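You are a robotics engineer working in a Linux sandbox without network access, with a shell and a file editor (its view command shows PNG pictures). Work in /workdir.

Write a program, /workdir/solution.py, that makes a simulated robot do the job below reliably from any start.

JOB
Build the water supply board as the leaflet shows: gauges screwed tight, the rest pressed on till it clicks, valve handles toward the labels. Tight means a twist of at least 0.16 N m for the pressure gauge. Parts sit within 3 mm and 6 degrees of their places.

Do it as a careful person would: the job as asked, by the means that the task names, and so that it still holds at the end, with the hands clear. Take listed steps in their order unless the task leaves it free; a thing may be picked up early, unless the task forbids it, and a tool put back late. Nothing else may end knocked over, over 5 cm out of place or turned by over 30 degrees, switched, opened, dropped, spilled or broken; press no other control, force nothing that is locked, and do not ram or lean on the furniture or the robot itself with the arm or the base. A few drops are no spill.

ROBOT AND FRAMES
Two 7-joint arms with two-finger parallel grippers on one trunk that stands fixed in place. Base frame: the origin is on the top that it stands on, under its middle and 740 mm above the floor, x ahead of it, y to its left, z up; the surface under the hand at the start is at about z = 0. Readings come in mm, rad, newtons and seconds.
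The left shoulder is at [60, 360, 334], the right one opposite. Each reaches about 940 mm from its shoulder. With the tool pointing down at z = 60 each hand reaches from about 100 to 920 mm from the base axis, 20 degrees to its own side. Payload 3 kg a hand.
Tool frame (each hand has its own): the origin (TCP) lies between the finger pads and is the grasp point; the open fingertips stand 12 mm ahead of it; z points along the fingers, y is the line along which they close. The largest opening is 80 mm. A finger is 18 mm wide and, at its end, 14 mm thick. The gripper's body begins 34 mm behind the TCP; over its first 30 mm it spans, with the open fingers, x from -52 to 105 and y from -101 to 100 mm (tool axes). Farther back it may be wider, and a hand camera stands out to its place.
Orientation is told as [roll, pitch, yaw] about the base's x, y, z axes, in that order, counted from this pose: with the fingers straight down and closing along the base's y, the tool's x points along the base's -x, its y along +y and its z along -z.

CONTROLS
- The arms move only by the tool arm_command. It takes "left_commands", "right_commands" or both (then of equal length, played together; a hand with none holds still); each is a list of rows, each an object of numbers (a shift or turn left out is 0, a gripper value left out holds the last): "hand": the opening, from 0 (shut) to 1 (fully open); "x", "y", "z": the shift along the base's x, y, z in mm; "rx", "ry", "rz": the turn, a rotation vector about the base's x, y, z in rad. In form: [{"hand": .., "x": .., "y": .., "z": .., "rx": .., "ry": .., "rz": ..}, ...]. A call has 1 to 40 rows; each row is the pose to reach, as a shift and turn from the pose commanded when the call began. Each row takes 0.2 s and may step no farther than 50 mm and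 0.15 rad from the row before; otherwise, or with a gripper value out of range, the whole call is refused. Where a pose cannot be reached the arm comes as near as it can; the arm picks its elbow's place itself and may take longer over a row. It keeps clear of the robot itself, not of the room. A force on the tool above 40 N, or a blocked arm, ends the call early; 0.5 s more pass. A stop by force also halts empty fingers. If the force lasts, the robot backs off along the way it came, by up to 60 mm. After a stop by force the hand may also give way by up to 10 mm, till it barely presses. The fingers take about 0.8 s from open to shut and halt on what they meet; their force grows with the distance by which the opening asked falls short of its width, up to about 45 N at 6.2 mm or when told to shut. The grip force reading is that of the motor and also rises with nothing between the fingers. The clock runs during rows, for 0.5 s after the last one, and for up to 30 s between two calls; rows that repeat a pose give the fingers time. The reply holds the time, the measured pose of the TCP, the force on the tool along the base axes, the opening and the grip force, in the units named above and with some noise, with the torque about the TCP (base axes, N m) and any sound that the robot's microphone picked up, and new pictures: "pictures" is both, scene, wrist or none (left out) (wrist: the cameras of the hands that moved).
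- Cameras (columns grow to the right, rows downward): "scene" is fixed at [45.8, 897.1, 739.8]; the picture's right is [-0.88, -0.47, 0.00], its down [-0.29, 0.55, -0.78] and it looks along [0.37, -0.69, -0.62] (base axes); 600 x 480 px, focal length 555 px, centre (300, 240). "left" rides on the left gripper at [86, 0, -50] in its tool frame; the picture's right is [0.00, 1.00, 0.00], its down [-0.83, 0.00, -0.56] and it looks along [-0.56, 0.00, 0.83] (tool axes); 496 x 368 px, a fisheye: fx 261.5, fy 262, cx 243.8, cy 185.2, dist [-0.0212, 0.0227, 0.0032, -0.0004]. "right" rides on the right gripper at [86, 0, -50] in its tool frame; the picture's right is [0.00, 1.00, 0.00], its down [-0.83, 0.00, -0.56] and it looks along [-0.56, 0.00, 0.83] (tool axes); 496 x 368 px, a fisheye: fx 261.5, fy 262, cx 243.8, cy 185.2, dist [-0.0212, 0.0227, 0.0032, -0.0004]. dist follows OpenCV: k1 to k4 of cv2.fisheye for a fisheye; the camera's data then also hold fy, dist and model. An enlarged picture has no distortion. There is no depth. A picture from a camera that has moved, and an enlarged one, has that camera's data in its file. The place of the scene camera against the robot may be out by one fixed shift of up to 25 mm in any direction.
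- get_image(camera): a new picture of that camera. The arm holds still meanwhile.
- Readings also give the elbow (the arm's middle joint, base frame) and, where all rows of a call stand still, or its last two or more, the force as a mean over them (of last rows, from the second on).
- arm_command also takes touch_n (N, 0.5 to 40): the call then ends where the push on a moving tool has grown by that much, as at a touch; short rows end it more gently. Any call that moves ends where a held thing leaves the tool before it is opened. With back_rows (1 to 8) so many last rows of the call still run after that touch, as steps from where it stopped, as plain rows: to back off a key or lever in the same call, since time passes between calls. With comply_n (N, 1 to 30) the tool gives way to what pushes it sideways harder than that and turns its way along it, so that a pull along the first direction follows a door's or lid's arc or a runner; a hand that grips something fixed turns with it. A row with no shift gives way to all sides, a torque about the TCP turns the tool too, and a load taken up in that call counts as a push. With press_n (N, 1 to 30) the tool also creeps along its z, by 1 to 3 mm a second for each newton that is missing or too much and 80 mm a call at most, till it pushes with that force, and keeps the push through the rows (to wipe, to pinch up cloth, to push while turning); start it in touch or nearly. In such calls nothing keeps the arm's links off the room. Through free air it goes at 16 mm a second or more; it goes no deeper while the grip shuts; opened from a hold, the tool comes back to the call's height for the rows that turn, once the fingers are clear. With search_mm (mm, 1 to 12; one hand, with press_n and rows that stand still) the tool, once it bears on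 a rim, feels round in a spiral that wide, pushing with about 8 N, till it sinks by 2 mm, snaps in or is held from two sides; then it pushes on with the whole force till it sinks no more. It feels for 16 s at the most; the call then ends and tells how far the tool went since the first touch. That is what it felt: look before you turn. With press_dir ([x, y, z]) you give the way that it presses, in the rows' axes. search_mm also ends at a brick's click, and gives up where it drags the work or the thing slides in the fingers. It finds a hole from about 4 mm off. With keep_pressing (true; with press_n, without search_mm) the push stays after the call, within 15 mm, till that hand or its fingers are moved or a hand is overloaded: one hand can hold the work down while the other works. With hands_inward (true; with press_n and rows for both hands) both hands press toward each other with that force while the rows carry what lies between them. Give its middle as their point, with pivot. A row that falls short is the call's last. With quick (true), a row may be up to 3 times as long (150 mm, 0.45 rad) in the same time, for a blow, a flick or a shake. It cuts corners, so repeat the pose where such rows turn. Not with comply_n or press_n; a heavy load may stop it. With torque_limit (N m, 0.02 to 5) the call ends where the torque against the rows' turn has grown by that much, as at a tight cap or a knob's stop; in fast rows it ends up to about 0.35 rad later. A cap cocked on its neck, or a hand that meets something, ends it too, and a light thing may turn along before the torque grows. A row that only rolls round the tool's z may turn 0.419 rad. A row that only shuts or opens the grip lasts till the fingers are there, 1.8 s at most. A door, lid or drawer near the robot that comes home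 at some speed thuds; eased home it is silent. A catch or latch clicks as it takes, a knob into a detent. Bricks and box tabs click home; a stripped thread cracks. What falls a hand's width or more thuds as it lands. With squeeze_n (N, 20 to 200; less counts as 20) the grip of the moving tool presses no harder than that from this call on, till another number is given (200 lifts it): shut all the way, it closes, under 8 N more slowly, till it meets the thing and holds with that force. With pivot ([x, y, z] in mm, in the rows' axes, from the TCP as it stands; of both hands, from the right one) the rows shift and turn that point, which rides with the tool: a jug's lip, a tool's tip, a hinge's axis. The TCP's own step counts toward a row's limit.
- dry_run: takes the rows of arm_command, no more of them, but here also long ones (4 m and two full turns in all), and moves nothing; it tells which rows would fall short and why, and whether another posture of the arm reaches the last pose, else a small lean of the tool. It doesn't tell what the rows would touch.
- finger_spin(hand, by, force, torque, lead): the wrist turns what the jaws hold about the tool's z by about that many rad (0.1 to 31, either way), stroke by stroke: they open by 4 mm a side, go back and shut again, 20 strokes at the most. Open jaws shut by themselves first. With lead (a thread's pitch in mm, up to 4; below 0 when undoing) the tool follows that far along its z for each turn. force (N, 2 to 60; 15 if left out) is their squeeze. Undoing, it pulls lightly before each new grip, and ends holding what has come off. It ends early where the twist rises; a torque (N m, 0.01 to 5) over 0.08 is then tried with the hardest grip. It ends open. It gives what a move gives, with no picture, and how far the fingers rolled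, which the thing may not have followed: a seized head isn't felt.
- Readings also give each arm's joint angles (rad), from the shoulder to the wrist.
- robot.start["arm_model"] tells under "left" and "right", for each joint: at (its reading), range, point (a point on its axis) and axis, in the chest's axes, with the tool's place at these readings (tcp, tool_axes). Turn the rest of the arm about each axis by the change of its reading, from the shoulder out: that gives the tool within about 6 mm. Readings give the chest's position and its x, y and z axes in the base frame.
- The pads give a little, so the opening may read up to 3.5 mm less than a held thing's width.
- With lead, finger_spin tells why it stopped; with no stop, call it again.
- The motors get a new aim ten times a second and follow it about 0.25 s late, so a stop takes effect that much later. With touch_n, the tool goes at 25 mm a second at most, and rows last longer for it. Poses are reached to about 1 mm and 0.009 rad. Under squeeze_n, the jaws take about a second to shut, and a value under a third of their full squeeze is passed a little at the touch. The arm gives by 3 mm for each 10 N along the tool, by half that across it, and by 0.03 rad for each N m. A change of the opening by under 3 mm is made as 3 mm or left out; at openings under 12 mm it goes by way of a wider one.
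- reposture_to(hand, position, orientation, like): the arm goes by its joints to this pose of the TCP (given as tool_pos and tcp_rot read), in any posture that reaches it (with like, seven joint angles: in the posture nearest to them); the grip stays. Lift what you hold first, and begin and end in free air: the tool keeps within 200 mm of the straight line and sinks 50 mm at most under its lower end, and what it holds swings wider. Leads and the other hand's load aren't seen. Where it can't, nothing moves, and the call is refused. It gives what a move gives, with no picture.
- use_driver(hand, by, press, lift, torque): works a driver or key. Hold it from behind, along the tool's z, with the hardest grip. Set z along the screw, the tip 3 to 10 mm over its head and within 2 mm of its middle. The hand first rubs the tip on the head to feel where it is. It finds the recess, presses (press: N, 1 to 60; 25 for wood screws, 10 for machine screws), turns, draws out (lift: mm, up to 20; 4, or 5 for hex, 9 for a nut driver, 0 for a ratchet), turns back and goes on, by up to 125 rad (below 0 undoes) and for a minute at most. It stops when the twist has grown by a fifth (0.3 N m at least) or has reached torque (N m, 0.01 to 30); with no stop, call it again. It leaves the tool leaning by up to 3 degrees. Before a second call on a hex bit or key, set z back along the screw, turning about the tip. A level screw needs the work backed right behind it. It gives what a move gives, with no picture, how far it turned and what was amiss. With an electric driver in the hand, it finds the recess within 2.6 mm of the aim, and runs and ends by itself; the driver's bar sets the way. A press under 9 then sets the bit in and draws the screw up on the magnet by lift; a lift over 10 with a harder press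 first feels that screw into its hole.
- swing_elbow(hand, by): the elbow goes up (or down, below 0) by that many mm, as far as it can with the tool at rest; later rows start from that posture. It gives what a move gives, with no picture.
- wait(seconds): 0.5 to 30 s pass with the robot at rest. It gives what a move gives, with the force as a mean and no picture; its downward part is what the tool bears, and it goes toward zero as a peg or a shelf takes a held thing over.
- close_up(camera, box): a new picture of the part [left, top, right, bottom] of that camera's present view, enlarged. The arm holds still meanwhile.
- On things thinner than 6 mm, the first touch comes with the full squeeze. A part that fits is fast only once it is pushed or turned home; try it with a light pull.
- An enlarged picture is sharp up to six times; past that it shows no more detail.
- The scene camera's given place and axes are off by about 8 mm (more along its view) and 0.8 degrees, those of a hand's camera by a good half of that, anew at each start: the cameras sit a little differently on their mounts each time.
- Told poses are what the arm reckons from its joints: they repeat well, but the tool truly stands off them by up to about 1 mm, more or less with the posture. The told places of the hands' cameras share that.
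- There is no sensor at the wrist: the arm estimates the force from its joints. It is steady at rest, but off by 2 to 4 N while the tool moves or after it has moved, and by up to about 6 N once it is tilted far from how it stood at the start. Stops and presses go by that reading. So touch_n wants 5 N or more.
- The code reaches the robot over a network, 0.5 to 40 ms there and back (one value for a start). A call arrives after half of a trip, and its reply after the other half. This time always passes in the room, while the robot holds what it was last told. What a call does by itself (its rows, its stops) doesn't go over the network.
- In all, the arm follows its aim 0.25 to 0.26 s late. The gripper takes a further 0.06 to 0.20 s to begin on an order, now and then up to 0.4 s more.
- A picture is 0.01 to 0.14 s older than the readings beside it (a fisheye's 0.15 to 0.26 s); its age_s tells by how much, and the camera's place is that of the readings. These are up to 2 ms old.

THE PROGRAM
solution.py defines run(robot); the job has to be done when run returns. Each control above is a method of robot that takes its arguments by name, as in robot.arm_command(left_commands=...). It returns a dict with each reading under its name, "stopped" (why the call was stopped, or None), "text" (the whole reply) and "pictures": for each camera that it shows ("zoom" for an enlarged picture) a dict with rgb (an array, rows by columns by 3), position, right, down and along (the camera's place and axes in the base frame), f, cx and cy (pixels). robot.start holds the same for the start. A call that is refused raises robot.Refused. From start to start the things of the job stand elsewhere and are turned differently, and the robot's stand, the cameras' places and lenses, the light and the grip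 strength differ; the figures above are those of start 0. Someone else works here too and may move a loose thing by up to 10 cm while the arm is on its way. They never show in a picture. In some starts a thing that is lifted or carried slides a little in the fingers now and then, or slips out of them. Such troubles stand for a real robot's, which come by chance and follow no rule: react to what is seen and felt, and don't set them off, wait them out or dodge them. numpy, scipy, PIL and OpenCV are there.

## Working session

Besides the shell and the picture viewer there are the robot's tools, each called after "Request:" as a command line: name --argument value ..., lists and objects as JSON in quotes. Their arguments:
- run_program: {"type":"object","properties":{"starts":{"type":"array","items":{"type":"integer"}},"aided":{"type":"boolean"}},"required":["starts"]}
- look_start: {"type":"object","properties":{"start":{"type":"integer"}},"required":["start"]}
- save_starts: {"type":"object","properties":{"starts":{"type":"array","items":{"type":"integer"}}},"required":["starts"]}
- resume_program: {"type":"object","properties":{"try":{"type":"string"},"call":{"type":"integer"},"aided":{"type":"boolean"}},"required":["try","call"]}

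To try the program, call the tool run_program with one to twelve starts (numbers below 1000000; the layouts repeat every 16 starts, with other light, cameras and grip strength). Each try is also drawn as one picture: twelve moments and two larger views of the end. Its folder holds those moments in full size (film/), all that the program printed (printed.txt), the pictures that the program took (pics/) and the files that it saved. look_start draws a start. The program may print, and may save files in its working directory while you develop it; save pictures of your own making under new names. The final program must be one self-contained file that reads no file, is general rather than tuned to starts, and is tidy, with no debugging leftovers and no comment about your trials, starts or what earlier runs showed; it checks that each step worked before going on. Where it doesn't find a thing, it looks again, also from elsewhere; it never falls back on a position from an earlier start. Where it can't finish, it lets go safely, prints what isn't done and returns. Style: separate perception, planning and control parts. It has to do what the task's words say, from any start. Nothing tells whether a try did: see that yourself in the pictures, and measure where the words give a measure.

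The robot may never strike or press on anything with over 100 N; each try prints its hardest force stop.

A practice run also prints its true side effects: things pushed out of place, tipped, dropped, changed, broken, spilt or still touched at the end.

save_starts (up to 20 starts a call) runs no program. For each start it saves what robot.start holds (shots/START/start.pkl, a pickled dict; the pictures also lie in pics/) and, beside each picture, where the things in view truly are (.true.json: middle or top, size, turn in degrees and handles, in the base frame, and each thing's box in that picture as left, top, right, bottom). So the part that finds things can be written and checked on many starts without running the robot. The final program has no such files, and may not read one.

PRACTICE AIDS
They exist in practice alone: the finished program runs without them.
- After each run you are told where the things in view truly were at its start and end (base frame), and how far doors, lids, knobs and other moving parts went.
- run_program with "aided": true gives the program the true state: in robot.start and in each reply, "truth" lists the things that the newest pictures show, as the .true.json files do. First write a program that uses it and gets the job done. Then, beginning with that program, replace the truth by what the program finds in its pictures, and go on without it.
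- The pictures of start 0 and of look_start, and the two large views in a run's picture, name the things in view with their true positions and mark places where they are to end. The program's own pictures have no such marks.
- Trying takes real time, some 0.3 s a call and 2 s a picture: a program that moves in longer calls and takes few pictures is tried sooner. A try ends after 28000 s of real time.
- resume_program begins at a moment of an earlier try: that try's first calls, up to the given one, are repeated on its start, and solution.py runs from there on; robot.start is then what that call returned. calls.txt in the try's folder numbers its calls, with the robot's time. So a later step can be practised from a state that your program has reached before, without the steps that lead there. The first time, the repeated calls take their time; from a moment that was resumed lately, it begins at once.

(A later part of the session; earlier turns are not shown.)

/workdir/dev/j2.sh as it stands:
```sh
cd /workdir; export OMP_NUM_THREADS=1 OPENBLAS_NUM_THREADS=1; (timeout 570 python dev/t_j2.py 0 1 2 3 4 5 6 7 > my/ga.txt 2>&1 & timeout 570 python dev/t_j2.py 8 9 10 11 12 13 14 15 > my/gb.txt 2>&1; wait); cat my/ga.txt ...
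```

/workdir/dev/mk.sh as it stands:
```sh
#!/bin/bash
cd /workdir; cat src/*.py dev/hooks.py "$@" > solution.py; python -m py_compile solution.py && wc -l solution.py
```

```bash
cd /workdir; sed -n 301,600p src/60_job.py; cat dev/hooks.py
```

```text
    def put_down(self, arm):
        """Lays the held part on a free spot from where it can be taken well."""
        bench, kind = self.bench, arm.load
        self.crew.use(arm.hand)
        self.scout.check_grip(arm)
        place = min((place for place in PLACES if place.kind is kind), key=lambda place: place in bench.fitted)
        finals = seating_grasps(bench, place)
        for rest in resting_poses(kind, arm.grasp):
            ways = plan_put_downs(bench, self.crew.space(arm), kind, arm.grasp, rest, arm.pose[:3, 3], finals)
            T = self.crew.come_down(arm, ways)
            if T is not None:
                break
        else:
            raise Setback(f'there was no room to put the {kind.name} down')
        if arm.feel(shift(z=-8) @ T) > 13:
            arm.feel(shift(z=-8) @ T, 12)
        bench.loose.append(arm.part)
        arm.open(arm.grasp.opening)
        arm.leave()

    def first_to_move(self, part):
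        """The part itself if it can be gripped; else the nearest neighbour that can, unless that is no use."""
        if not any(plan_picks(self.bench, part, self.bench.obstacles(self.bench.loose))):
            return None
        near = [other for other in self.bench.loose if other.body.distance(part.centre, 200) < 130]
        near.sort(key=lambda other: np.linalg.norm(other.centre - part.centre))
        return next((other for other in near if any(self.picks(other))), None)

    def make_room(self, part):
        """Moves a part that can't be taken as it lies to a free spot, or else one of its neighbours."""
        first = self.first_to_move(part)
        arm = first and self.pick_up(self.picks(part if first is part else self.examined(first)))
        if not arm:
            raise Setback(f'the {part.kind.name} could not be gripped', part.centre)
        self.put_down(arm)

    def examined(self, part):
        return self.scout.examine(part, nearer_hand(part.centre))

    def clear_board(self):
        """Moves aside the fittings that would be in the way, or out of reach, once the board is full."""
        for _ in range(10):
            part = next((part for part in self.bench.loose
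                         if gets_shut_in(self.bench, part) and self.first_to_move(part)), None)
            if part is None:
                return
            part = self.examined(part)
            if gets_shut_in(self.bench, part):
                self.make_room(part)


class Fitter:
    """Fits the parts, and makes good what goes wrong."""

    def __init__(self, crew, scout):
        self.crew, self.scout, self.bench = crew, scout, crew.bench
        self.handler, self.fast, self.done = Handler(crew, scout), set(), set()
        self.old_clicks, self.turned = 0, {}

    def build(self):
        for place in PLACES:
            if place.kind not in FITTINGS or HEADER_PLACES[place.row] in self.done:
                self.persist(self.handler.clear_board, 4)
                self.persist(lambda: self.fit(place), 8)

    def finish(self):
        """Empties the hands, takes them clear of the board and sees that all is still on it."""
        self.persist(self.crew.rest, 3)
        for arm in self.crew.arms.values():
            if arm.load:
                arm.let_go()
        self.done -= self.scout.review(self.done)

    def persist(self, task, attempts):
        """Tries a task again after each setback, once the hands are free and all parts are accounted for."""
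        trouble = None
        for _ in range(attempts):
            try:
                self.free_hands()
                if trouble:
                    self.scout.search(trouble.where)
                return task()
            except Setback as setback:
                print(f'Setback: {setback}.')
                trouble = setback

    def free_hands(self):
        for arm in self.crew.arms.values():
            arm.leave()
        for arm in self.crew.arms.values():
            if arm.load:
                self.handler.put_down(arm)

    def has_clicked(self):
        return self.crew.rig.clicks > self.old_clicks

    def fit(self, place):
        """Puts a part on its place, unless one is there, and works on it till it is fast and seen to be right.

        A valve no longer turns once it has clicked, so it is set straight before it is pushed home.
        """
        arm = self.come_back(place) if place in self.bench.fitted else self.put_on(place)
        for attempt in range(6):
            seat, found = self.scout.inspect(arm, place)
            askew = 0.0 if found is None else difference(seat, found)[1][2]
            if place.kind is not GAUGE and self.has_clicked():
                self.fast.add(place)
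            if place in self.fast:
                if abs(askew) < 6 * DEG:
                    self.done.add(place)
                return arm.leave()
            if found is None:
                del self.bench.fitted[place]
                raise Setback(f'the {place.name} did not stay in its place', seat[:3, 3])
            if place.kind is GAUGE:
                self.screw_in(arm, place, found)
            elif place.kind in VALVES.values() and abs(askew) > (2 + attempt / 2) * DEG:
                self.straighten(arm, place, found, askew)
            else:
                self.push_home(arm, place, found)
            arm.rise_to(arm.way.poses[1][2, 3])
        raise Setback(f'the {place.name} is not yet as it should be')

    def come_over(self, arm, grasp, place):
        ways = plan_seatings(self.bench, self.crew.space(arm), grasp, place, arm.joints)
        return self.crew.come_down(arm, sorted(ways, key=lambda way: way.cost)) is not None

    def come_back(self, place):
        """Brings an empty hand over a part that is on its place. Returns that arm."""
        for hand, grasps in seating_grasps(self.bench, place).items():
            if grasps:
                arm = self.crew.use(hand)
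                arm.grasp = max(grasps, key=lambda grasp: grasp.merit)
                arm.open(arm.grasp.opening)
                if self.come_over(arm, arm.grasp, place):
                    return arm
        raise Setback(f'no arm could get back to the {place.name}')

    def put_on(self, place):
        """Fetches a part and sets it on its place, pressing all but a valve as far as the grip allows.

        Returns the arm, which has let go and stands over the part.
        """
        arm = self.handler.fetch(place)
        if not self.come_over(arm, arm.grasp, place):
            raise Setback(f'the {arm.hand} arm could not bring the {place.name} to its place')
        self.old_clicks = self.crew.rig.clicks
        try:
            self.set_on(arm, place)
            if not (self.has_clicked() or place.kind in VALVES.values()):
                arm.press(8 if place.kind is GAUGE else 22, 2)
            arm.ease()
            arm.open(arm.grasp.opening)
        finally:
            if not arm.load:
                self.bench.fitted[place] = Part(place.kind, self.bench.seat(place))
        arm.rise_to(arm.way.poses[1][2, 3])
        return arm

    def set_on(self, arm, place):
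        for _ in range(3):
            T = self.line_up(arm, place)
            if self.enter_port(arm, T) if place.kind is GAUGE else self.slide_on(arm, place, T):
                return
            arm.rise_to(T[2, 3] + 45)
        raise Setback(f'the {place.name} would not go on')

    def line_up(self, arm, place):
        """Brings the held part just over its place. Returns the tool pose at which it will be home."""
        for _ in range(3):
            T = self.scout.sight_seat(arm, place) @ arm.grasp.local
            move, rotation = difference(above(T), arm.pose)
            arm.move(above(T))
            if np.linalg.norm(move) < 3 and np.linalg.norm(rotation) < 2 * DEG:
                break
        return T

    def slide_on(self, arm, place, T):
        """Lowers the held part toward the tool pose T. Returns whether it went well past the rim."""
        rim = T[2, 3] + place.rim - place.seat[2, 3]
        arm.move(shift(z=rim + 8 - T[2, 3]) @ T)
        arm.feel(shift(z=-2) @ T)
        if arm.pose[2, 3] > rim - 7:
            arm.press(12, 1, search_mm=5)
            arm.ease()
        return arm.pose[2, 3] < rim - 7 or self.has_clicked()

    def enter_port(self, arm, T):
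        """Touches a port's rim with the held gauge, and then lowers it in. Returns whether it went below the rim."""
        beside = T @ shift(y=5)
        arm.move(shift(z=16) @ beside)
        arm.feel(beside)
        rim = arm.pose[2, 3]
        arm.rise_to(rim + 3)
        arm.move(shift(z=rim + 3 - T[2, 3]) @ T)
        arm.feel(T)
        if arm.pose[2, 3] > rim - 2:
            arm.press(10, 1, search_mm=5)
            arm.ease()
        return arm.pose[2, 3] < rim - 2

    def push_home(self, arm, place, T):
        """Presses on the part at this pose with the fingertips, harder each time, till it clicks."""
        kind = place.kind
        top = pose(carry(T, (*kind.upright[0][:2], kind.height)), arm.pose[:3, :3]) @ shift(z=-FINGERTIP)
        arm.move(shift(z=10) @ top)
        arm.shut()
        arm.feel(shift(z=-3) @ top)
        for depth in (0, 3, 5, 7, 9):
            if not self.has_clicked():
                arm.press(30, 2)
                if depth:
                    arm.shove(depth)
                arm.ease()
        arm.move(shift(z=10) @ top)
        arm.open(arm.grasp.opening)

    def grip_on_place(self, arm, place, T):
        """Grips the part that stands at this pose from straight above."""
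        part = Part(place.kind, T)
        tool = pose(carry(T, arm.grasp.point), axes_from(-UP, arm.pose[:3, 0]))
        arm.move(shift(z=30) @ tool)
        arm.take(part, replace(arm.grasp, local=inverse(T) @ tool, width=place.kind.upright[1]))
        arm.load = None

    def straighten(self, arm, place, T, askew):
        """Turns back a valve that stands askew at this pose."""
        self.grip_on_place(arm, place, T)
        arm.twist(-askew, 0.4)
        arm.open(arm.grasp.opening)

    def screw_in(self, arm, place, T):
        """Screws a gauge that stands in its port tight. One that binds too early is taken out again."""
        self.grip_on_place(arm, place, T)
        arm.press(8, 1.6)
        turned, is_tight = arm.screw(30, GAUGE_TORQUE)
        self.turned[place] = self.turned.get(place, 0) + turned
        if is_tight and self.turned[place] > GAUGE_TURNS:
            self.fast.add(place)
        elif is_tight:
            arm.screw(-self.turned.pop(place) - 2 * np.pi, 2 * GAUGE_TORQUE)
            arm.shut()
            arm.load = GAUGE
            del self.bench.fitted[place]
            raise Setback(f'the {place.name} bound before it was home')
        arm.open(arm.grasp.opening)


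def run(robot):
    done = set()
    crew = Crew(robot)
    try:
        scout = Scout(crew)
        scout.get_bearings()
        scout.search()
        fitter = Fitter(crew, scout)
        done = fitter.done
        fitter.build()
        fitter.finish()
    except Setback as setback:
        print(f'Gave up: {setback}.')
    left = [place.name for place in PLACES if place not in done]
    print(f'Not done: {", ".join(left)}.' if left else 'The water supply board is built.')


# ---- development hooks ----
import pickle as _pk, time as _tm, functools as _ft, traceback as _tb
np.set_printoptions(precision=1,suppress=True,linewidth=200)
_LOG=[]; _CALLS=[]; _FITS=[]; _T0=_tm.time(); _S={'t':0,'n':0,'truth':None,'depth':0}
_F=open('log.txt','w')
_KINDS={'hot ball valve':VALVES['red'],'cold ball valve':VALVES['blue'],'brass end stop':STOP,'pressure gauge':GAUGE,'hot water header':HEADERS['red'],'cold water header':HEADERS['blue']}
def _say(*a): print('%4d %5.0f %5.0f'%(_S['n'],_S['t'],_tm.time()-_T0),' '*_S['depth'],*a,file=_F,flush=True)
_print=print
def print(*a,**k):
    if 'file' not in k: _say('PRINT',*a)
    _print(*a,**k)
_call=Rig.call
def _logged(self,control,**a):
    class R:
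        Refused=self.robot.Refused
    robot=self.robot
    def f(**a):
        try: r=getattr(robot,control)(**a)
        except robot.Refused as e:
            _CALLS.append((_S['n'],control,a,None)); _say('[refused]',control,str(e)[:200],np.round(a.get('like',[]),2).tolist()); raise
        _S['n']+=1; _CALLS.append((_S['n'],control,a,{k:v for k,v in r.items() if k not in('pictures','text','truth')}))
        _S['t']=r.get('time_s',_S['t'])
        if control in('get_image','close_up'):
            pic=list(r['pictures'].values())[0]; _S['truth']=r.get('truth')
            _LOG.append(dict(pic=pic,cam=a['camera'],tag=control,n=_S['n'],state={k:v for k,v in {**self.readings,**r}.items() if k.startswith(('left_','right_'))},truth=r.get('truth')))
            pic['index']=len(_LOG)-1
        else:
            odd=[f'{k}: {str(v)[:130]}' for k,v in r.items() if 'short' in k or 'reach' in k or k=='heard' or (k=='stopped' and v)]
            if control=='finger_spin' or 'search_mm' in a: odd.append(' | '.join(l for l in r['text'].split('\n') if not l.startswith(('left_','right_','chest','time')))[:400])
            if odd: _say('[%s]'%control,*odd)
        return r
    setattr(R,control,staticmethod(f)); self.robot=R
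    try: return _call(self,control,**a)
    finally: self.robot=robot
Rig.call=_logged
_vinit=View.__init__
def _vi(self,picture,*a,**k):
    _vinit(self,picture,*a,**k); self.index=picture.get('index')
View.__init__=_vi
def _tilt(T): return angle_between(T[:3,2],UP)/DEG
def _vs_truth(p):
    ts=[t for t in _S['truth'] or [] if _KINDS.get(t['name']) is p.kind]
    if not ts: return ''
    t=min(ts,key=lambda t:np.linalg.norm(p.centre-t['centre']))
    return f"err{p.centre-t['centre']} tilt {_tilt(p.pose):.0f}/{t['tilt']}"+(f" turn {t.get('yaw')}" if p.kind in VALVES.values() and t['tilt']<20 else '')
def _d(x):
    if isinstance(x,Part): return f'<{x.kind.name} {x.centre.round().astype(int).tolist()} t{_tilt(x.pose):.0f}>'
    if isinstance(x,Arm): return x.hand
    if isinstance(x,(Place,Kind)): return x.name
    if isinstance(x,Grasp): return f"{'UP' if x.upright else 'side'} w{x.width:.0f}+{x.spare:.0f} at{x.local[:3,3]} m{x.merit:.1f}"+(' SKEW' if x.skew else '')
    if isinstance(x,np.ndarray): return str(x[:3,3])+f't{min(_tilt(x),180-_tilt(x)):.0f}' if x.shape==(4,4) else str(x) if x.size<8 else ''
    if isinstance(x,(float,np.floating)): return f'{x:.2f}'
    if isinstance(x,tuple): return '('+' '.join(map(_d,x))+')'
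    if isinstance(x,list) and x and isinstance(x[0],float): return str(np.array(x))
    if isinstance(x,(str,int,bool,np.bool_)) or x is None: return str(x)
    return ''
def _trace(cls,name,after=None,enter=True):
    f=getattr(cls,name)
    @_ft.wraps(f)
    def g(self,*a,**k):
        head=' '.join(filter(None,[name,_d(self),*map(_d,a),*[f'{n}={_d(v)}' for n,v in k.items()]]))
        if enter: _say(head)
        _S['depth']+=1
        try: r=f(self,*a,**k)
        except Setback as e:
            _S['depth']-=1
            if not hasattr(e,'told'): e.told=True; _say(head,'!!',e)
            raise
        _S['depth']-=1
        if after or not enter: _say('=' if enter else head+' =',_d(r),after(self,r,*a) if after else '')
        return r
    setattr(cls,name,g)
def _state(arm,*a): return f"at {arm.pose[:3,3]} F{arm.reading('force')} w{arm.opening:.1f}"
for _n in ('take','feel','press','shove','ease','screw','shut','twist','let_go'): _trace(Arm,_n,_state,False)
for _n in ('fetch','pick_up','hand_over','put_down','make_room','clear_board'): _trace(Handler,_n)
for _n in ('fit','set_on','push_home','screw_in','straighten','come_back'): _trace(Fitter,_n)
_trace(Scout,'get_bearings',lambda s,r:f'{s.bench.board[:3,3]} {heading(s.bench.board[:3,0])/DEG:.2f}')
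_trace(Scout,'survey',lambda s,r,*a:' '.join(map(_d,s.bench.loose)))
_trace(Scout,'examine',lambda s,r,*a:_vs_truth(r)+f' c{r.certainty:.2f}')
_trace(Scout,'recheck',lambda s,r,arm,p:_vs_truth(p)+' '+_S['fit'],False)
_trace(Scout,'check_grip',lambda s,r,arm,*a:_d(arm.grasp)+' '+_vs_truth(arm.part)+' '+_S['fit'],False)
_trace(Scout,'sight_seat',lambda s,r,arm,pl:f"off{(r-s.bench.seat(pl))[:3,3]} "+_S['fit'],False)
_trace(Scout,'inspect',lambda s,r,arm,pl:_vs_truth(Part(pl.kind,r[0]))+('' if r[1] is None else ' askew %.1f high %.1f #%d'%(difference(*r)[1][2]/DEG,difference(*r)[0][2],len(_FITS))),False)
_swing=Arm.swing
def _sw(self,a,b):
    r=_swing(self,a,b)
    if not r and _CALLS[-1][3] is not None: _say('swing left its line',self.hand,self.joints,a,b)
    return r
Arm.swing=_sw
_travel=Arm.travel
def _tr(self,space,goal):
    r=_travel(self,space,goal)
    if not r: _say('travel failed',self.hand,self.joints,goal)
    return r
Arm.travel=_tr
_fit_pose=fit_pose
def fit_pose(body,T,views,others,spread,*a,**k):
    import sys
    r=_fit_pose(body,T,views,others,spread,*a,**k); who=sys._getframe(1).f_code.co_name
    who="inspect" if who=="find_seated" else who
    if who in("recheck","find_seat","inspect"): _note(who,body,T,views,others,r)
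    return r
_fit_held=fit_held
def fit_held(part,tool,views,others,*a,**k):
    r=_fit_held(part,tool,views,others,*a,**k); _note('held',part.kind.body,part.pose,views,others,r,tool=tool); return r
def _plain(b): return [(s.colour,s.corners,s.frame,s.half,s.is_round) for s in b.solids]
def _note(who,body,T,views,others,r,**more):
    c=body.centres.mean(0); rot=difference(T,r[0])[1]/DEG
    _S['fit']=f'#{len(_FITS)} s{r[1]:.2f} d{carry(r[0],c)-carry(T,c)} r{rot}'
    _FITS.append(dict(who=who,body=_plain(body),T=T,T1=r[0],score=r[1],others=_plain(others),views=[(v.index,v.calibration.offset.copy(),v.calibration.cast,_plain(v.cover)) for v in views],**more))
_interpret=Scout.interpret
def _int(self,tiles,*a):
    _SURVEYS.append(dict(board=self.bench.board,tiles=[(t.centre,[v.index for v in t.views]) for t in tiles],cal={h:(x.calibration.offset,x.calibration.cast) for h,x in self.crew.arms.items()}))
    return _interpret(self,tiles,*a)
_SURVEYS=[]; Scout.interpret=_int
_fit=Fitter.fit
def _snap(self,place):
    b=self.bench
    _SNAPS.append(dict(n=_S['n'],place=PLACES.index(place),board=b.board,peg=_plain(b.pegboard),loose=[(p.kind.name,p.pose) for p in b.loose],fitted={PLACES.index(k):p.pose for k,p in b.fitted.items()},done=[PLACES.index(p) for p in self.done],cal={h:(x.calibration.offset,x.calibration.cast) for h,x in self.crew.arms.items()}))
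    _pk.dump(_SNAPS,open('snaps.pkl','wb'))
    return _fit(self,place)
_SNAPS=[]; Fitter.fit=_snap
_run=run
def run(robot):
    try: _run(robot)
    except Exception: _say(_tb.format_exc()); raise
    finally:
        for e in _LOG: e['pic']=dict(e['pic'],rgb=cv2.imencode('.png',np.ascontiguousarray(e['pic']['rgb']))[1])
        _pk.dump(dict(log=_LOG,calls=_CALLS,fits=_FITS,surveys=_SURVEYS),open('job.pkl','wb'))
_trace(Scout,'review',lambda s,r,*a:' '.join(p.name for p in r))
_trace(Arm,'glide',_state,False)
```

```bash
cd /workdir; cp -r src my/src_v9; awk 'length>120{print FILENAME": "FNR}' src/*.py; bash dev/j2.sh
```

```text
0 done 12 t 62 puts 3 calls 379 risk 233 len 10.9m | lift line:15/z70/116 meet swing:63/z125/155 put line:4/z68/103 put swing:21/z115/162 seat line:10/z156/192 seat swing:121/z143/220
1 done 12 t 68 puts 3 calls 383 risk 241 len 11.6m | lift line:16/z75/143 meet swing:64/z124/204 put line:6/z80/127 put swing:22/z120/158 seat line:6/z146/164 seat swing:127/z146/187
2 done 12 t 94 puts 4 calls 430 risk 521 len 11.8m | lift line:10/z69/117 meet swing:44/z118/229 put line:1/z63/107 put swing:32/z135/172 seat line:15/z162/192 seat swing:420/z202/531
3 done 12 t 41 puts 1 calls 361 risk 225 len 8.8m | lift line:8/z70/117 meet swing:25/z114/155 put line:2/z71/103 put swing:5/z110/115 seat line:6/z146/164 seat swing:180/z154/243
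4 done 12 t 48 puts 1 calls 369 risk 281 len 10.1m | lift line:10/z72/123 meet swing:48/z123/161 put line:0/z53/90 put swing:18/z131/149 seat line:6/z146/164 seat swing:199/z154/211
5 done 12 t 63 puts 2 calls 402 risk 291 len 14.7m | lift line:24/z73/117 meet swing:148/z125/178 put line:1/z66/103 put swing:15/z113/133 seat line:6/z146/164 seat swing:96/z137/171
6 done 12 t 64 puts 1 calls 356 risk 361 len 9.9m | lift line:12/z70/117 meet swing:47/z128/170 put line:0/z51/91 put swing:9/z108/145 seat line:6/z146/164 seat swing:287/z167/321
7 done 12 t 80 puts 4 calls 396 risk 416 len 12.5m | lift line:12/z69/116 meet swing:49/z116/154 put line:1/z56/95 put swing:47/z130/183 seat line:10/z156/192 seat swing:297/z162/244
8 done 12 t 74 puts 4 calls 403 risk 244 len 12.4m | lift line:9/z69/122 meet swing:76/z127/180 put line:2/z60/103 put swing:23/z111/159 seat line:6/z146/164 seat swing:128/z143/209
9 done 12 t 134 puts 5 calls 455 risk 340 len 13.3m | lift line:15/z70/118 meet swing:71/z125/200 put line:3/z63/105 put swing:54/z131/211 seat line:6/z146/164 seat swing:191/z154/254
10 done 12 t 73 puts 3 calls 412 risk 277 len 12.1m | lift line:12/z72/117 meet swing:54/z127/181 put line:2/z65/103 put swing:29/z122/159 seat line:15/z162/192 seat swing:166/z151/209
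11 done 12 t 56 puts 4 calls 404 risk 280 len 11.9m | lift line:15/z69/117 meet swing:103/z126/155 put line:4/z67/103 put swing:20/z113/156 seat line:10/z156/192 seat swing:127/z145/197
12 done 12 t 57 puts 2 calls 400 risk 287 len 13.6m | lift line:14/z73/117 meet swing:121/z130/187 put line:1/z71/104 put swing:18/z123/141 seat line:6/z146/164 seat swing:128/z144/187
13 done 12 t 49 puts 2 calls 405 risk 430 len 10.6m | lift line:9/z72/117 meet swing:180/z162/380 put line:3/z77/113 put swing:13/z119/147 seat line:6/z146/164 seat swing:219/z161/251
14 done 12 t 62 puts 4 calls 398 risk 215 len 10.8m | lift line:12/z70/117 meet swing:26/z112/152 put line:3/z66/107 put swing:15/z109/147 seat line:6/z146/164 seat swing:154/z144/211
15 done 12 t 48 puts 1 calls 374 risk 226 len 9.3m | lift line:16/z71/117 meet swing:27/z117/155 put line:0/z54/90 put swing:18/z134/147 seat line:6/z146/164 seat swing:160/z151/207
```

```bash
cd /workdir; bash dev/mk.sh; df -h . | tail -1; du -sh runs
```

```text
2714 solution.py
/dev/vda        252G   12G   70G  15% /
10G	runs
```

Request:
run_program --starts '[64,66,70,69,71,72,73,74,75,76,77,78]' --aided true

```text
start 64: the program ran to its end; ended at 1696 s after 1053 calls; force stops 3, the hardest at 40 N; side effects: none; picture: runs/036_start64/film.png
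truly, at the start (base frame, mm): cold water header middle [452.0, -402.0, 32.0], turned 165.0 degrees; hot water header middle [364.0, -288.0, 32.0], turned 7.0 degrees; pressure gauge middle [605.0, 272.0, 22.0], turned -132.0 degrees; pressure gauge middle [475.0, 1.0, 22.0], turned 123.0 degrees; cold ball valve middle [198.0, 202.0, 15.0], turned -139.0 degrees; cold ball valve middle [488.0, 562.0, 15.0], turned 15.0 degrees; cold ball valve middle [234.0, 273.0, 21.0], turned 121.0 degrees; hot ball valve middle [654.0, 354.0, 15.0], turned 101.0 degrees; hot ball valve middle [335.0, 355.0, 24.0], turned 141.0 degrees; brass end stop middle [293.0, 279.0, 21.0], turned 141.0 degrees; brass end stop middle [296.0, 504.0, 12.0], turned -116.0 degrees; brass end stop middle [522.0, 182.0, 12.0], turned -107.0 degrees; leaflet middle [639.0, -4.0, 193.0], turned -91.0 degrees; fitting pegboard middle [365.0, 340.0, 10.0], turned -90.0 degrees; leaflet middle [991.0, -225.0, 233.0], turned 90.0 degrees
truly, at the end (base frame, mm): cold water header middle [274.0, -5.0, 62.0], turned -90.0 degrees; hot water header middle [386.0, -5.0, 62.0], turned -90.0 degrees; pressure gauge middle [386.0, 113.0, 89.0], turned 145.0 degrees; pressure gauge middle [274.0, 113.0, 89.0], turned 159.0 degrees; cold ball valve middle [266.0, 43.0, 111.0], turned -91.0 degrees; cold ball valve middle [266.0, -137.0, 111.0], turned -89.0 degrees; cold ball valve middle [266.0, -77.0, 111.0], turned -90.0 degrees; hot ball valve middle [378.0, -77.0, 111.0], turned -91.0 degrees; hot ball valve middle [378.0, 43.0, 111.0], turned -89.0 degrees; brass end stop middle [274.0, -17.0, 88.0], turned -75.0 degrees; brass end stop middle [386.0, -137.0, 88.0], turned 36.0 degrees; brass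 end stop middle [386.0, -17.0, 88.0], turned 72.0 degrees
Setback: the end stop slipped out of the left hand.
The water supply board is built.

start 66: the program ran to its end; ended at 2045 s after 1265 calls; force stops 0; side effects: none; picture: runs/036_start66/film.png
truly, at the start (base frame, mm): cold water header middle [264.0, -597.0, 32.0], turned 163.0 degrees; hot water header middle [229.0, -475.0, 32.0], turned 8.0 degrees; pressure gauge middle [511.0, 264.0, 22.0], turned 170.0 degrees; pressure gauge middle [415.0, 180.0, 31.0], turned 151.0 degrees; cold ball valve middle [86.0, 75.0, 15.0], turned 147.0 degrees; cold ball valve middle [239.0, 70.0, 24.0], turned 10.0 degrees; cold ball valve middle [250.0, 311.0, 16.0], turned -136.0 degrees; hot ball valve middle [322.0, 64.0, 25.0], turned 31.0 degrees; hot ball valve middle [83.0, 166.0, 15.0], turned 156.0 degrees; brass end stop middle [453.0, 4.0, 12.0], turned 70.0 degrees; brass end stop middle [431.0, 337.0, 12.0], turned 180.0 degrees; brass end stop middle [455.0, 66.0, 12.0], turned 66.0 degrees; leaflet middle [589.0, -155.0, 193.0], turned -90.0 degrees; fitting pegboard middle [315.0, 190.0, 10.0], turned -90.0 degrees; panel schedule middle [941.0, 65.0, 233.0], turned 90.0 degrees
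truly, at the end (base frame, mm): cold water header middle [224.0, -155.0, 62.0], turned -90.0 degrees; hot water header middle [336.0, -155.0, 62.0], turned -90.0 degrees; pressure gauge middle [336.0, -37.0, 89.0], turned 153.0 degrees; pressure gauge middle [224.0, -37.0, 89.0], turned 148.0 degrees; cold ball valve middle [216.0, -107.0, 111.0], turned -92.0 degrees; cold ball valve middle [216.0, -227.0, 111.0], turned -91.0 degrees; cold ball valve middle [216.0, -287.0, 111.0], turned -92.0 degrees; hot ball valve middle [328.0, -107.0, 111.0], turned -90.0 degrees; hot ball valve middle [328.0, -227.0, 111.0], turned -90.0 degrees; brass end stop middle [336.0, -167.0, 88.0], turned 163.0 degrees; brass end stop middle [224.0, -167.0, 88.0], turned 128.0 degrees; brass end stop middle [336.0, -287.0, 88.0], turned -112.0 degrees
Setback: the end stop is no longer where it was.
Setback: the end stop has moved.
Setback: the right arm found no way to its rest.
Setback: the blue valve has shifted too far to be passed on.
The water supply board is built.

start 70: the program ran to its end; ended at 1498 s after 962 calls; force stops 0; side effects: none; picture: runs/036_start70/film.png
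truly, at the start (base frame, mm): cold water header middle [224.0, -528.0, 32.0], turned -9.0 degrees; hot water header middle [470.0, -267.0, 32.0], turned -103.0 degrees; pressure gauge middle [398.0, 413.0, 22.0], turned 81.0 degrees; pressure gauge middle [403.0, 118.0, 20.0], turned 179.0 degrees; cold ball valve middle [482.0, 116.0, 15.0], turned -17.0 degrees; cold ball valve middle [490.0, 342.0, 21.0], turned 27.0 degrees; cold ball valve middle [177.0, 128.0, 15.0], turned -25.0 degrees; hot ball valve middle [590.0, 176.0, 15.0], turned -109.0 degrees; hot ball valve middle [250.0, 410.0, 15.0], turned -117.0 degrees; brass end stop middle [137.0, 243.0, 12.0], turned 30.0 degrees; brass end stop middle [335.0, 395.0, 12.0], turned -76.0 degrees; brass end stop middle [602.0, 337.0, 12.0], turned 177.0 degrees; fitting pegboard middle [365.0, 240.0, 10.0], turned -90.0 degrees; leaflet middle [639.0, -105.0, 193.0], turned -90.0 degrees
truly, at the end (base frame, mm): cold water header middle [274.0, -105.0, 62.0], turned -90.0 degrees; hot water header middle [386.0, -105.0, 62.0], turned -90.0 degrees; pressure gauge middle [274.0, 13.0, 89.0], turned -91.0 degrees; cold ball valve middle [266.0, -57.0, 111.0], turned -91.0 degrees; cold ball valve middle [266.0, -237.0, 111.0], turned -91.0 degrees; cold ball valve middle [266.0, -177.0, 111.0], turned -91.0 degrees; hot ball valve middle [378.0, -57.0, 111.0], turned -89.0 degrees; hot ball valve middle [378.0, -177.0, 111.0], turned -91.0 degrees; brass end stop middle [386.0, -237.0, 88.0], turned 30.0 degrees
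The water supply board is built.

start 69: the program ran to its end; ended at 1710 s after 1055 calls; force stops 0; side effects: none; picture: runs/036_start69/film.png
truly, at the start (base frame, mm): cold water header middle [388.0, -358.0, 32.0], turned -18.0 degrees; hot water header middle [303.0, -201.0, 32.0], turned -172.0 degrees; pressure gauge middle [151.0, 528.0, 22.0], turned 74.0 degrees; pressure gauge middle [473.0, 662.0, 24.0], turned 123.0 degrees; cold ball valve middle [132.0, 461.0, 15.0], turned -82.0 degrees; cold ball valve middle [350.0, 580.0, 15.0], turned -11.0 degrees; cold ball valve middle [433.0, 614.0, 15.0], turned 2.0 degrees; hot ball valve middle [328.0, 401.0, 25.0], turned -73.0 degrees; hot ball valve middle [376.0, 310.0, 29.0], turned -23.0 degrees; brass end stop middle [652.0, 360.0, 12.0], turned -91.0 degrees; brass end stop middle [541.0, 585.0, 12.0], turned -39.0 degrees; brass end stop middle [446.0, 409.0, 21.0], turned 134.0 degrees; leaflet middle [644.0, 103.0, 193.0], turned -90.0 degrees; fitting pegboard middle [334.0, 411.0, 10.0], turned -89.0 degrees
truly, at the end (base frame, mm): cold water header middle [274.0, 95.0, 62.0], turned -90.0 degrees; hot water header middle [386.0, 95.0, 62.0], turned -90.0 degrees; pressure gauge middle [386.0, 213.0, 89.0], turned 84.0 degrees; pressure gauge middle [274.0, 213.0, 89.0], turned 22.0 degrees; cold ball valve middle [266.0, 143.0, 111.0], turned -89.0 degrees; cold ball valve middle [266.0, 23.0, 111.0], turned -91.0 degrees; cold ball valve middle [266.0, -37.0, 111.0], turned -89.0 degrees; hot ball valve middle [378.0, 23.0, 111.0], turned -91.0 degrees; hot ball valve middle [378.0, 143.0, 111.0], turned -90.0 degrees; brass end stop middle [386.0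, -37.0, 88.0], turned -149.0 degrees; brass end stop middle [386.0, 83.0, 88.0], turned 61.0 degrees; brass end stop middle [274.0, 83.0, 88.0], turned 59.0 degrees
Setback: the end stop is no longer where it was.
Setback: the end stop slipped out of the left hand.
The water supply board is built.

start 71: the program ran to its end; ended at 1757 s after 1083 calls; force stops 1, the hardest at 40 N; side effects: none; picture: runs/036_start71/film.png
truly, at the start (base frame, mm): cold water header middle [318.0, -410.0, 32.0], turned 10.0 degrees; hot water header middle [454.0, -276.0, 32.0], turned 176.0 degrees; pressure gauge middle [396.0, 520.0, 22.0], turned -10.0 degrees; pressure gauge middle [374.0, 306.0, 31.0], turned -8.0 degrees; cold ball valve middle [402.0, 368.0, 25.0], turned 0.0 degrees; cold ball valve middle [467.0, 121.0, 19.0], turned -8.0 degrees; cold ball valve middle [387.0, 229.0, 23.0], turned 130.0 degrees; hot ball valve middle [146.0, 242.0, 15.0], turned 145.0 degrees; hot ball valve middle [558.0, 251.0, 15.0], turned 107.0 degrees; brass end stop middle [466.0, 188.0, 12.0], turned -46.0 degrees; brass end stop middle [289.0, 525.0, 12.0], turned -78.0 degrees; leaflet middle [639.0, -5.0, 193.0], turned -90.0 degrees; fitting pegboard middle [365.0, 340.0, 10.0], turned -90.0 degrees; leaflet middle [991.0, -225.0, 233.0], turned 90.0 degrees
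truly, at the end (base frame, mm): cold water header middle [274.0, -5.0, 62.0], turned -90.0 degrees; hot water header middle [386.0, -5.0, 62.0], turned -90.0 degrees; pressure gauge middle [386.0, 113.0, 89.0], turned 3.0 degrees; pressure gauge middle [274.0, 113.0, 89.0], turned -39.0 degrees; cold ball valve middle [266.0, -77.0, 111.0], turned -90.0 degrees; cold ball valve middle [266.0, -137.0, 111.0], turned -89.0 degrees; cold ball valve middle [266.0, 43.0, 111.0], turned -90.0 degrees; hot ball valve middle [378.0, 43.0, 111.0], turned -88.0 degrees; hot ball valve middle [378.0, -77.0, 111.0], turned -91.0 degrees; brass end stop middle [386.0, -137.0, 88.0], turned 11.0 degrees; brass end stop middle [274.0, -17.0, 88.0], turned 31.0 degrees; brass end stop middle [386.0, -17.0, 88.0], turned 150.0 degrees
Setback: the end stop is no longer where it was.
Setback: the right hand touched something on its way to the end stop.
The water supply board is built.

start 72: the program ran to its end; ended at 1668 s after 1044 calls; force stops 5, the hardest at 40 N; side effects: none; picture: runs/036_start72/film.png
truly, at the start (base frame, mm): cold water header middle [533.0, -352.0, 32.0], turned 159.0 degrees; hot water header middle [325.0, -196.0, 32.0], turned 0.0 degrees; pressure gauge middle [312.0, 530.0, 22.0], turned 104.0 degrees; pressure gauge middle [465.0, -7.0, 22.0], turned 169.0 degrees; cold ball valve middle [327.0, 297.0, 24.0], turned 43.0 degrees; cold ball valve middle [183.0, 192.0, 15.0], turned 21.0 degrees; cold ball valve middle [234.0, 314.0, 21.0], turned 166.0 degrees; hot ball valve middle [476.0, 107.0, 19.0], turned 16.0 degrees; hot ball valve middle [480.0, 536.0, 15.0], turned -163.0 degrees; brass end stop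 middle [516.0, 216.0, 12.0], turned 69.0 degrees; brass end stop middle [615.0, 363.0, 12.0], turned -7.0 degrees; leaflet middle [639.0, 45.0, 193.0], turned -90.0 degrees; fitting pegboard middle [367.0, 377.0, 10.0], turned -90.0 degrees
truly, at the end (base frame, mm): cold water header middle [274.0, 45.0, 62.0], turned -90.0 degrees; hot water header middle [386.0, 45.0, 62.0], turned -90.0 degrees; pressure gauge middle [386.0, 163.0, 89.0], turned -144.0 degrees; pressure gauge middle [274.0, 163.0, 89.0], turned -177.0 degrees; cold ball valve middle [266.0, -27.0, 111.0], turned -91.0 degrees; cold ball valve middle [266.0, 93.0, 111.0], turned -90.0 degrees; cold ball valve middle [266.0, -87.0, 111.0], turned -89.0 degrees; hot ball valve middle [378.0, 93.0, 111.0], turned -91.0 degrees; hot ball valve middle [378.0, -27.0, 111.0], turned -92.0 degrees; brass end stop middle [386.0, 33.0, 88.0], turned 123.0 degrees; brass end stop middle [274.0, 33.0, 88.0], turned -18.0 degrees; brass end stop middle [386.0, -87.0, 88.0], turned 38.0 degrees
The water supply board is built.

start 73: the program ran to its end; ended at 1904 s after 1148 calls; force stops 1, the hardest at 40 N; side effects: none; picture: runs/036_start73/film.png
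truly, at the start (base frame, mm): cold water header middle [454.0, -488.0, 32.0], turned -11.0 degrees; hot water header middle [385.0, -356.0, 32.0], turned 3.0 degrees; pressure gauge middle [530.0, 315.0, 22.0], turned 93.0 degrees; pressure gauge middle [469.0, 93.0, 24.0], turned 179.0 degrees; cold ball valve middle [255.0, 379.0, 15.0], turned 154.0 degrees; cold ball valve middle [379.0, 178.0, 24.0], turned 127.0 degrees; cold ball valve middle [722.0, 243.0, 15.0], turned 13.0 degrees; hot ball valve middle [307.0, 148.0, 24.0], turned -120.0 degrees; hot ball valve middle [150.0, 229.0, 15.0], turned -117.0 degrees; brass end stop middle [465.0, 389.0, 12.0], turned -71.0 degrees; brass end stop middle [586.0, 192.0, 12.0], turned -140.0 degrees; brass end stop middle [511.0, -6.0, 12.0], turned -71.0 degrees; leaflet middle [639.0, -105.0, 193.0], turned -90.0 degrees; fitting pegboard middle [346.0, 225.0, 10.0], turned -92.0 degrees
truly, at the end (base frame, mm): cold water header middle [274.0, -105.0, 62.0], turned -90.0 degrees; hot water header middle [386.0, -105.0, 62.0], turned -90.0 degrees; pressure gauge middle [274.0, 13.0, 89.0], turned 52.0 degrees; pressure gauge middle [386.0, 13.0, 89.0], turned 106.0 degrees; cold ball valve middle [266.0, -177.0, 111.0], turned -92.0 degrees; cold ball valve middle [266.0, -57.0, 111.0], turned -87.0 degrees; cold ball valve middle [266.0, -237.0, 111.0], turned -90.0 degrees; hot ball valve middle [378.0, -57.0, 111.0], turned -90.0 degrees; hot ball valve middle [378.0, -177.0, 111.0], turned -91.0 degrees; brass end stop middle [386.0, -117.0, 88.0], turned 67.0 degrees; brass end stop middle [386.0, -237.0, 88.0], turned 17.0 degrees; brass end stop middle [274.0, -117.0, 89.0], turned 45.0 degrees
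The water supply board is built.

start 74: the program ran to its end; ended at 1759 s after 1092 calls; force stops 1, the hardest at 40 N; side effects: none; picture: runs/036_start74/film.png
truly, at the start (base frame, mm): cold water header middle [243.0, -567.0, 32.0], turned -169.0 degrees; hot water header middle [426.0, -441.0, 32.0], turned -172.0 degrees; pressure gauge middle [427.0, 370.0, 22.0], turned 44.0 degrees; pressure gauge middle [423.0, -19.0, 22.0], turned 104.0 degrees; cold ball valve middle [355.0, 81.0, 23.0], turned 120.0 degrees; hot ball valve middle [43.0, 79.0, 15.0], turned -144.0 degrees; hot ball valve middle [597.0, 110.0, 15.0], turned -77.0 degrees; brass end stop middle [298.0, 136.0, 21.0], turned 173.0 degrees; brass end stop middle [395.0, 225.0, 21.0], turned 10.0 degrees; brass end stop middle [81.0, 222.0, 12.0], turned 57.0 degrees; leaflet middle [591.0, -166.0, 193.0], turned -91.0 degrees; panel schedule middle [941.0, 65.0, 233.0], turned 90.0 degrees; fitting pegboard middle [315.0, 190.0, 10.0], turned -90.0 degrees
truly, at the end (base frame, mm): cold water header middle [224.0, -155.0, 62.0], turned -90.0 degrees; hot water header middle [336.0, -155.0, 62.0], turned -90.0 degrees; pressure gauge middle [336.0, -37.0, 89.0], turned 86.0 degrees; pressure gauge middle [224.0, -37.0, 89.0], turned 101.0 degrees; cold ball valve middle [216.0, -227.0, 111.0], turned -91.0 degrees; cold ball valve middle [216.0, -287.0, 111.0], turned -88.0 degrees; cold ball valve middle [216.0, -107.0, 111.0], turned -90.0 degrees; hot ball valve middle [328.0, -227.0, 111.0], turned -89.0 degrees; hot ball valve middle [328.0, -107.0, 111.0], turned -88.0 degrees; brass end stop middle [224.0, -167.0, 88.0], turned 126.0 degrees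; brass end stop middle [336.0, -167.0, 88.0], turned 139.0 degrees; brass end stop middle [336.0, -287.0, 88.0], turned 165.0 degrees
The water supply board is built.

start 75: the program ran to its end; ended at 1675 s after 1041 calls; force stops 3, the hardest at 40 N; side effects: none; picture: runs/036_start75/film.png
truly, at the start (base frame, mm): cold water header middle [395.0, -411.0, 32.0], turned -177.0 degrees; hot water header middle [370.0, -277.0, 32.0], turned -11.0 degrees; pressure gauge middle [458.0, 162.0, 22.0], turned 70.0 degrees; pressure gauge middle [481.0, -8.0, 22.0], turned -28.0 degrees; cold ball valve middle [379.0, 240.0, 21.0], turned -148.0 degrees; cold ball valve middle [465.0, 304.0, 24.0], turned 153.0 degrees; cold ball valve middle [555.0, 346.0, 15.0], turned 34.0 degrees; hot ball valve middle [254.0, 498.0, 15.0], turned -132.0 degrees; hot ball valve middle [236.0, 285.0, 21.0], turned 105.0 degrees; brass end stop middle [367.0, 459.0, 17.0], turned 86.0 degrees; brass end stop middle [454.0, 435.0, 21.0], turned 117.0 degrees; brass end stop middle [523.0, 201.0, 12.0], turned -92.0 degrees; leaflet middle [639.0, -5.0, 193.0], turned -90.0 degrees; fitting pegboard middle [365.0, 340.0, 10.0], turned -90.0 degrees; leaflet middle [991.0, -225.0, 233.0], turned 90.0 degrees
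truly, at the end (base frame, mm): cold water header middle [274.0, -5.0, 62.0], turned -90.0 degrees; hot water header middle [386.0, -5.0, 62.0], turned -90.0 degrees; pressure gauge middle [386.0, 113.0, 89.0], turned 141.0 degrees; pressure gauge middle [274.0, 113.0, 89.0], turned 80.0 degrees; cold ball valve middle [266.0, 43.0, 111.0], turned -92.0 degrees; cold ball valve middle [266.0, -137.0, 111.0], turned -89.0 degrees; cold ball valve middle [266.0, -77.0, 111.0], turned -91.0 degrees; hot ball valve middle [378.0, -77.0, 111.0], turned -92.0 degrees; hot ball valve middle [378.0, 43.0, 111.0], turned -90.0 degrees; brass end stop middle [386.0, -137.0, 88.0], turned -100.0 degrees; brass end stop middle [386.0, -17.0, 88.0], turned 53.0 degrees; brass end stop middle [274.0, -17.0, 88.0], turned 43.0 degrees
The water supply board is built.

start 76: the program ran to its end; ended at 1744 s after 1101 calls; force stops 1, the hardest at 40 N; side effects: none; picture: runs/036_start76/film.png
truly, at the start (base frame, mm): cold water header middle [446.0, -316.0, 32.0], turned 155.0 degrees; hot water header middle [254.0, -173.0, 32.0], turned -178.0 degrees; pressure gauge middle [83.0, 508.0, 22.0], turned 41.0 degrees; pressure gauge middle [311.0, 618.0, 22.0], turned -178.0 degrees; cold ball valve middle [426.0, 453.0, 24.0], turned -27.0 degrees; cold ball valve middle [651.0, 489.0, 15.0], turned 62.0 degrees; cold ball valve middle [464.0, 98.0, 22.0], turned -35.0 degrees; hot ball valve middle [488.0, 316.0, 15.0], turned -29.0 degrees; hot ball valve middle [359.0, 332.0, 26.0], turned 14.0 degrees; brass end stop middle [392.0, 598.0, 12.0], turned -85.0 degrees; brass end stop middle [534.0, 560.0, 12.0], turned -150.0 degrees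; brass end stop middle [340.0, 466.0, 21.0], turned 9.0 degrees; leaflet middle [639.0, 95.0, 193.0], turned -90.0 degrees; fitting pegboard middle [365.0, 440.0, 10.0], turned -90.0 degrees
truly, at the end (base frame, mm): cold water header middle [274.0, 95.0, 62.0], turned -90.0 degrees; hot water header middle [386.0, 95.0, 62.0], turned -90.0 degrees; pressure gauge middle [386.0, 213.0, 89.0], turned 119.0 degrees; pressure gauge middle [274.0, 213.0, 89.0], turned 156.0 degrees; cold ball valve middle [266.0, 143.0, 111.0], turned -90.0 degrees; cold ball valve middle [266.0, -37.0, 111.0], turned -89.0 degrees; cold ball valve middle [266.0, 23.0, 111.0], turned -91.0 degrees; hot ball valve middle [378.0, 23.0, 111.0], turned -91.0 degrees; hot ball valve middle [378.0, 143.0, 111.0], turned -92.0 degrees; brass end stop middle [386.0, -37.0, 88.0], turned 50.0 degrees; brass end stop middle [274.0, 83.0, 88.0], turned 60.0 degrees; brass end stop middle [386.0, 83.0, 88.0], turned -21.0 degrees
Setback: the end stop has moved.
Setback: the gauge slipped out of the left hand.
The water supply board is built.

start 77: the program ran to its end; ended at 1792 s after 1116 calls; force stops 1, the hardest at 40 N; side effects: none; picture: runs/036_start77/film.png
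truly, at the start (base frame, mm): 
truly, at the end (base frame, mm): cold water header middle [274.0, -105.0, 62.0], turned -90.0 degrees; hot water header middle [386.0, -105.0, 62.0], turned -90.0 degrees; pressure gauge middle [274.0, 13.0, 89.0], turned -12.0 degrees; pressure gauge middle [386.0, 13.0, 89.0], turned -121.0 degrees; cold ball valve middle [266.0, -57.0, 111.0], turned -89.0 degrees; cold ball valve middle [266.0, -237.0, 111.0], turned -91.0 degrees; cold ball valve middle [266.0, -177.0, 111.0], turned -91.0 degrees; hot ball valve middle [378.0, -57.0, 111.0], turned -91.0 degrees; hot ball valve middle [378.0, -177.0, 111.0], turned -89.0 degrees; brass end stop middle [274.0, -117.0, 89.0], turned -171.0 degrees; brass end stop middle [386.0, -117.0, 88.0], turned 150.0 degrees; brass end stop middle [386.0, -237.0, 88.0], turned -9.0 degrees
Setback: the end stop slipped out of the left hand.
Setback: the right hand touched something on its way to the blue valve.
The water supply board is built.

start 78: the program ran to its end; ended at 1795 s after 1102 calls; force stops 4, the hardest at 40 N; side effects: none; picture: runs/036_start78/film.png
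truly, at the start (base frame, mm): cold water header middle [457.0, -471.0, 32.0], turned 14.0 degrees; hot water header middle [455.0, -359.0, 32.0], turned -2.0 degrees; pressure gauge middle [589.0, 162.0, 22.0], turned 174.0 degrees; pressure gauge middle [305.0, 419.0, 22.0], turned -167.0 degrees; cold ball valve middle [330.0, 216.0, 29.0], turned -31.0 degrees; cold ball valve middle [10.0, 191.0, 15.0], turned 167.0 degrees; cold ball valve middle [318.0, 130.0, 20.0], turned -112.0 degrees; hot ball valve middle [189.0, 101.0, 22.0], turned -153.0 degrees; hot ball valve middle [306.0, 300.0, 24.0], turned 29.0 degrees; brass end stop middle [106.0, 107.0, 12.0], turned -133.0 degrees; brass end stop middle [517.0, 63.0, 12.0], turned -96.0 degrees; brass end stop middle [481.0, 224.0, 21.0], turned 18.0 degrees; leaflet middle [639.0, -105.0, 193.0], turned -90.0 degrees; fitting pegboard middle [365.0, 240.0, 10.0], turned -90.0 degrees; leaflet middle [991.0, -325.0, 233.0], turned 90.0 degrees
truly, at the end (base frame, mm): cold water header middle [274.0, -105.0, 62.0], turned -90.0 degrees; hot water header middle [386.0, -105.0, 62.0], turned -90.0 degrees; pressure gauge middle [386.0, 13.0, 89.0], turned 104.0 degrees; pressure gauge middle [274.0, 13.0, 89.0], turned -41.0 degrees; cold ball valve middle [266.0, -177.0, 111.0], turned -89.0 degrees; cold ball valve middle [266.0, -237.0, 111.0], turned -92.0 degrees; cold ball valve middle [266.0, -57.0, 111.0], turned -90.0 degrees; hot ball valve middle [378.0, -57.0, 111.0], turned -91.0 degrees; hot ball valve middle [378.0, -177.0, 111.0], turned -91.0 degrees; brass end stop middle [386.0, -237.0, 88.0], turned 14.0 degrees; brass end stop middle [386.0, -117.0, 88.0], turned 179.0 degrees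; brass end stop middle [274.0, -117.0, 88.0], turned -43.0 degrees
The water supply board is built.
```

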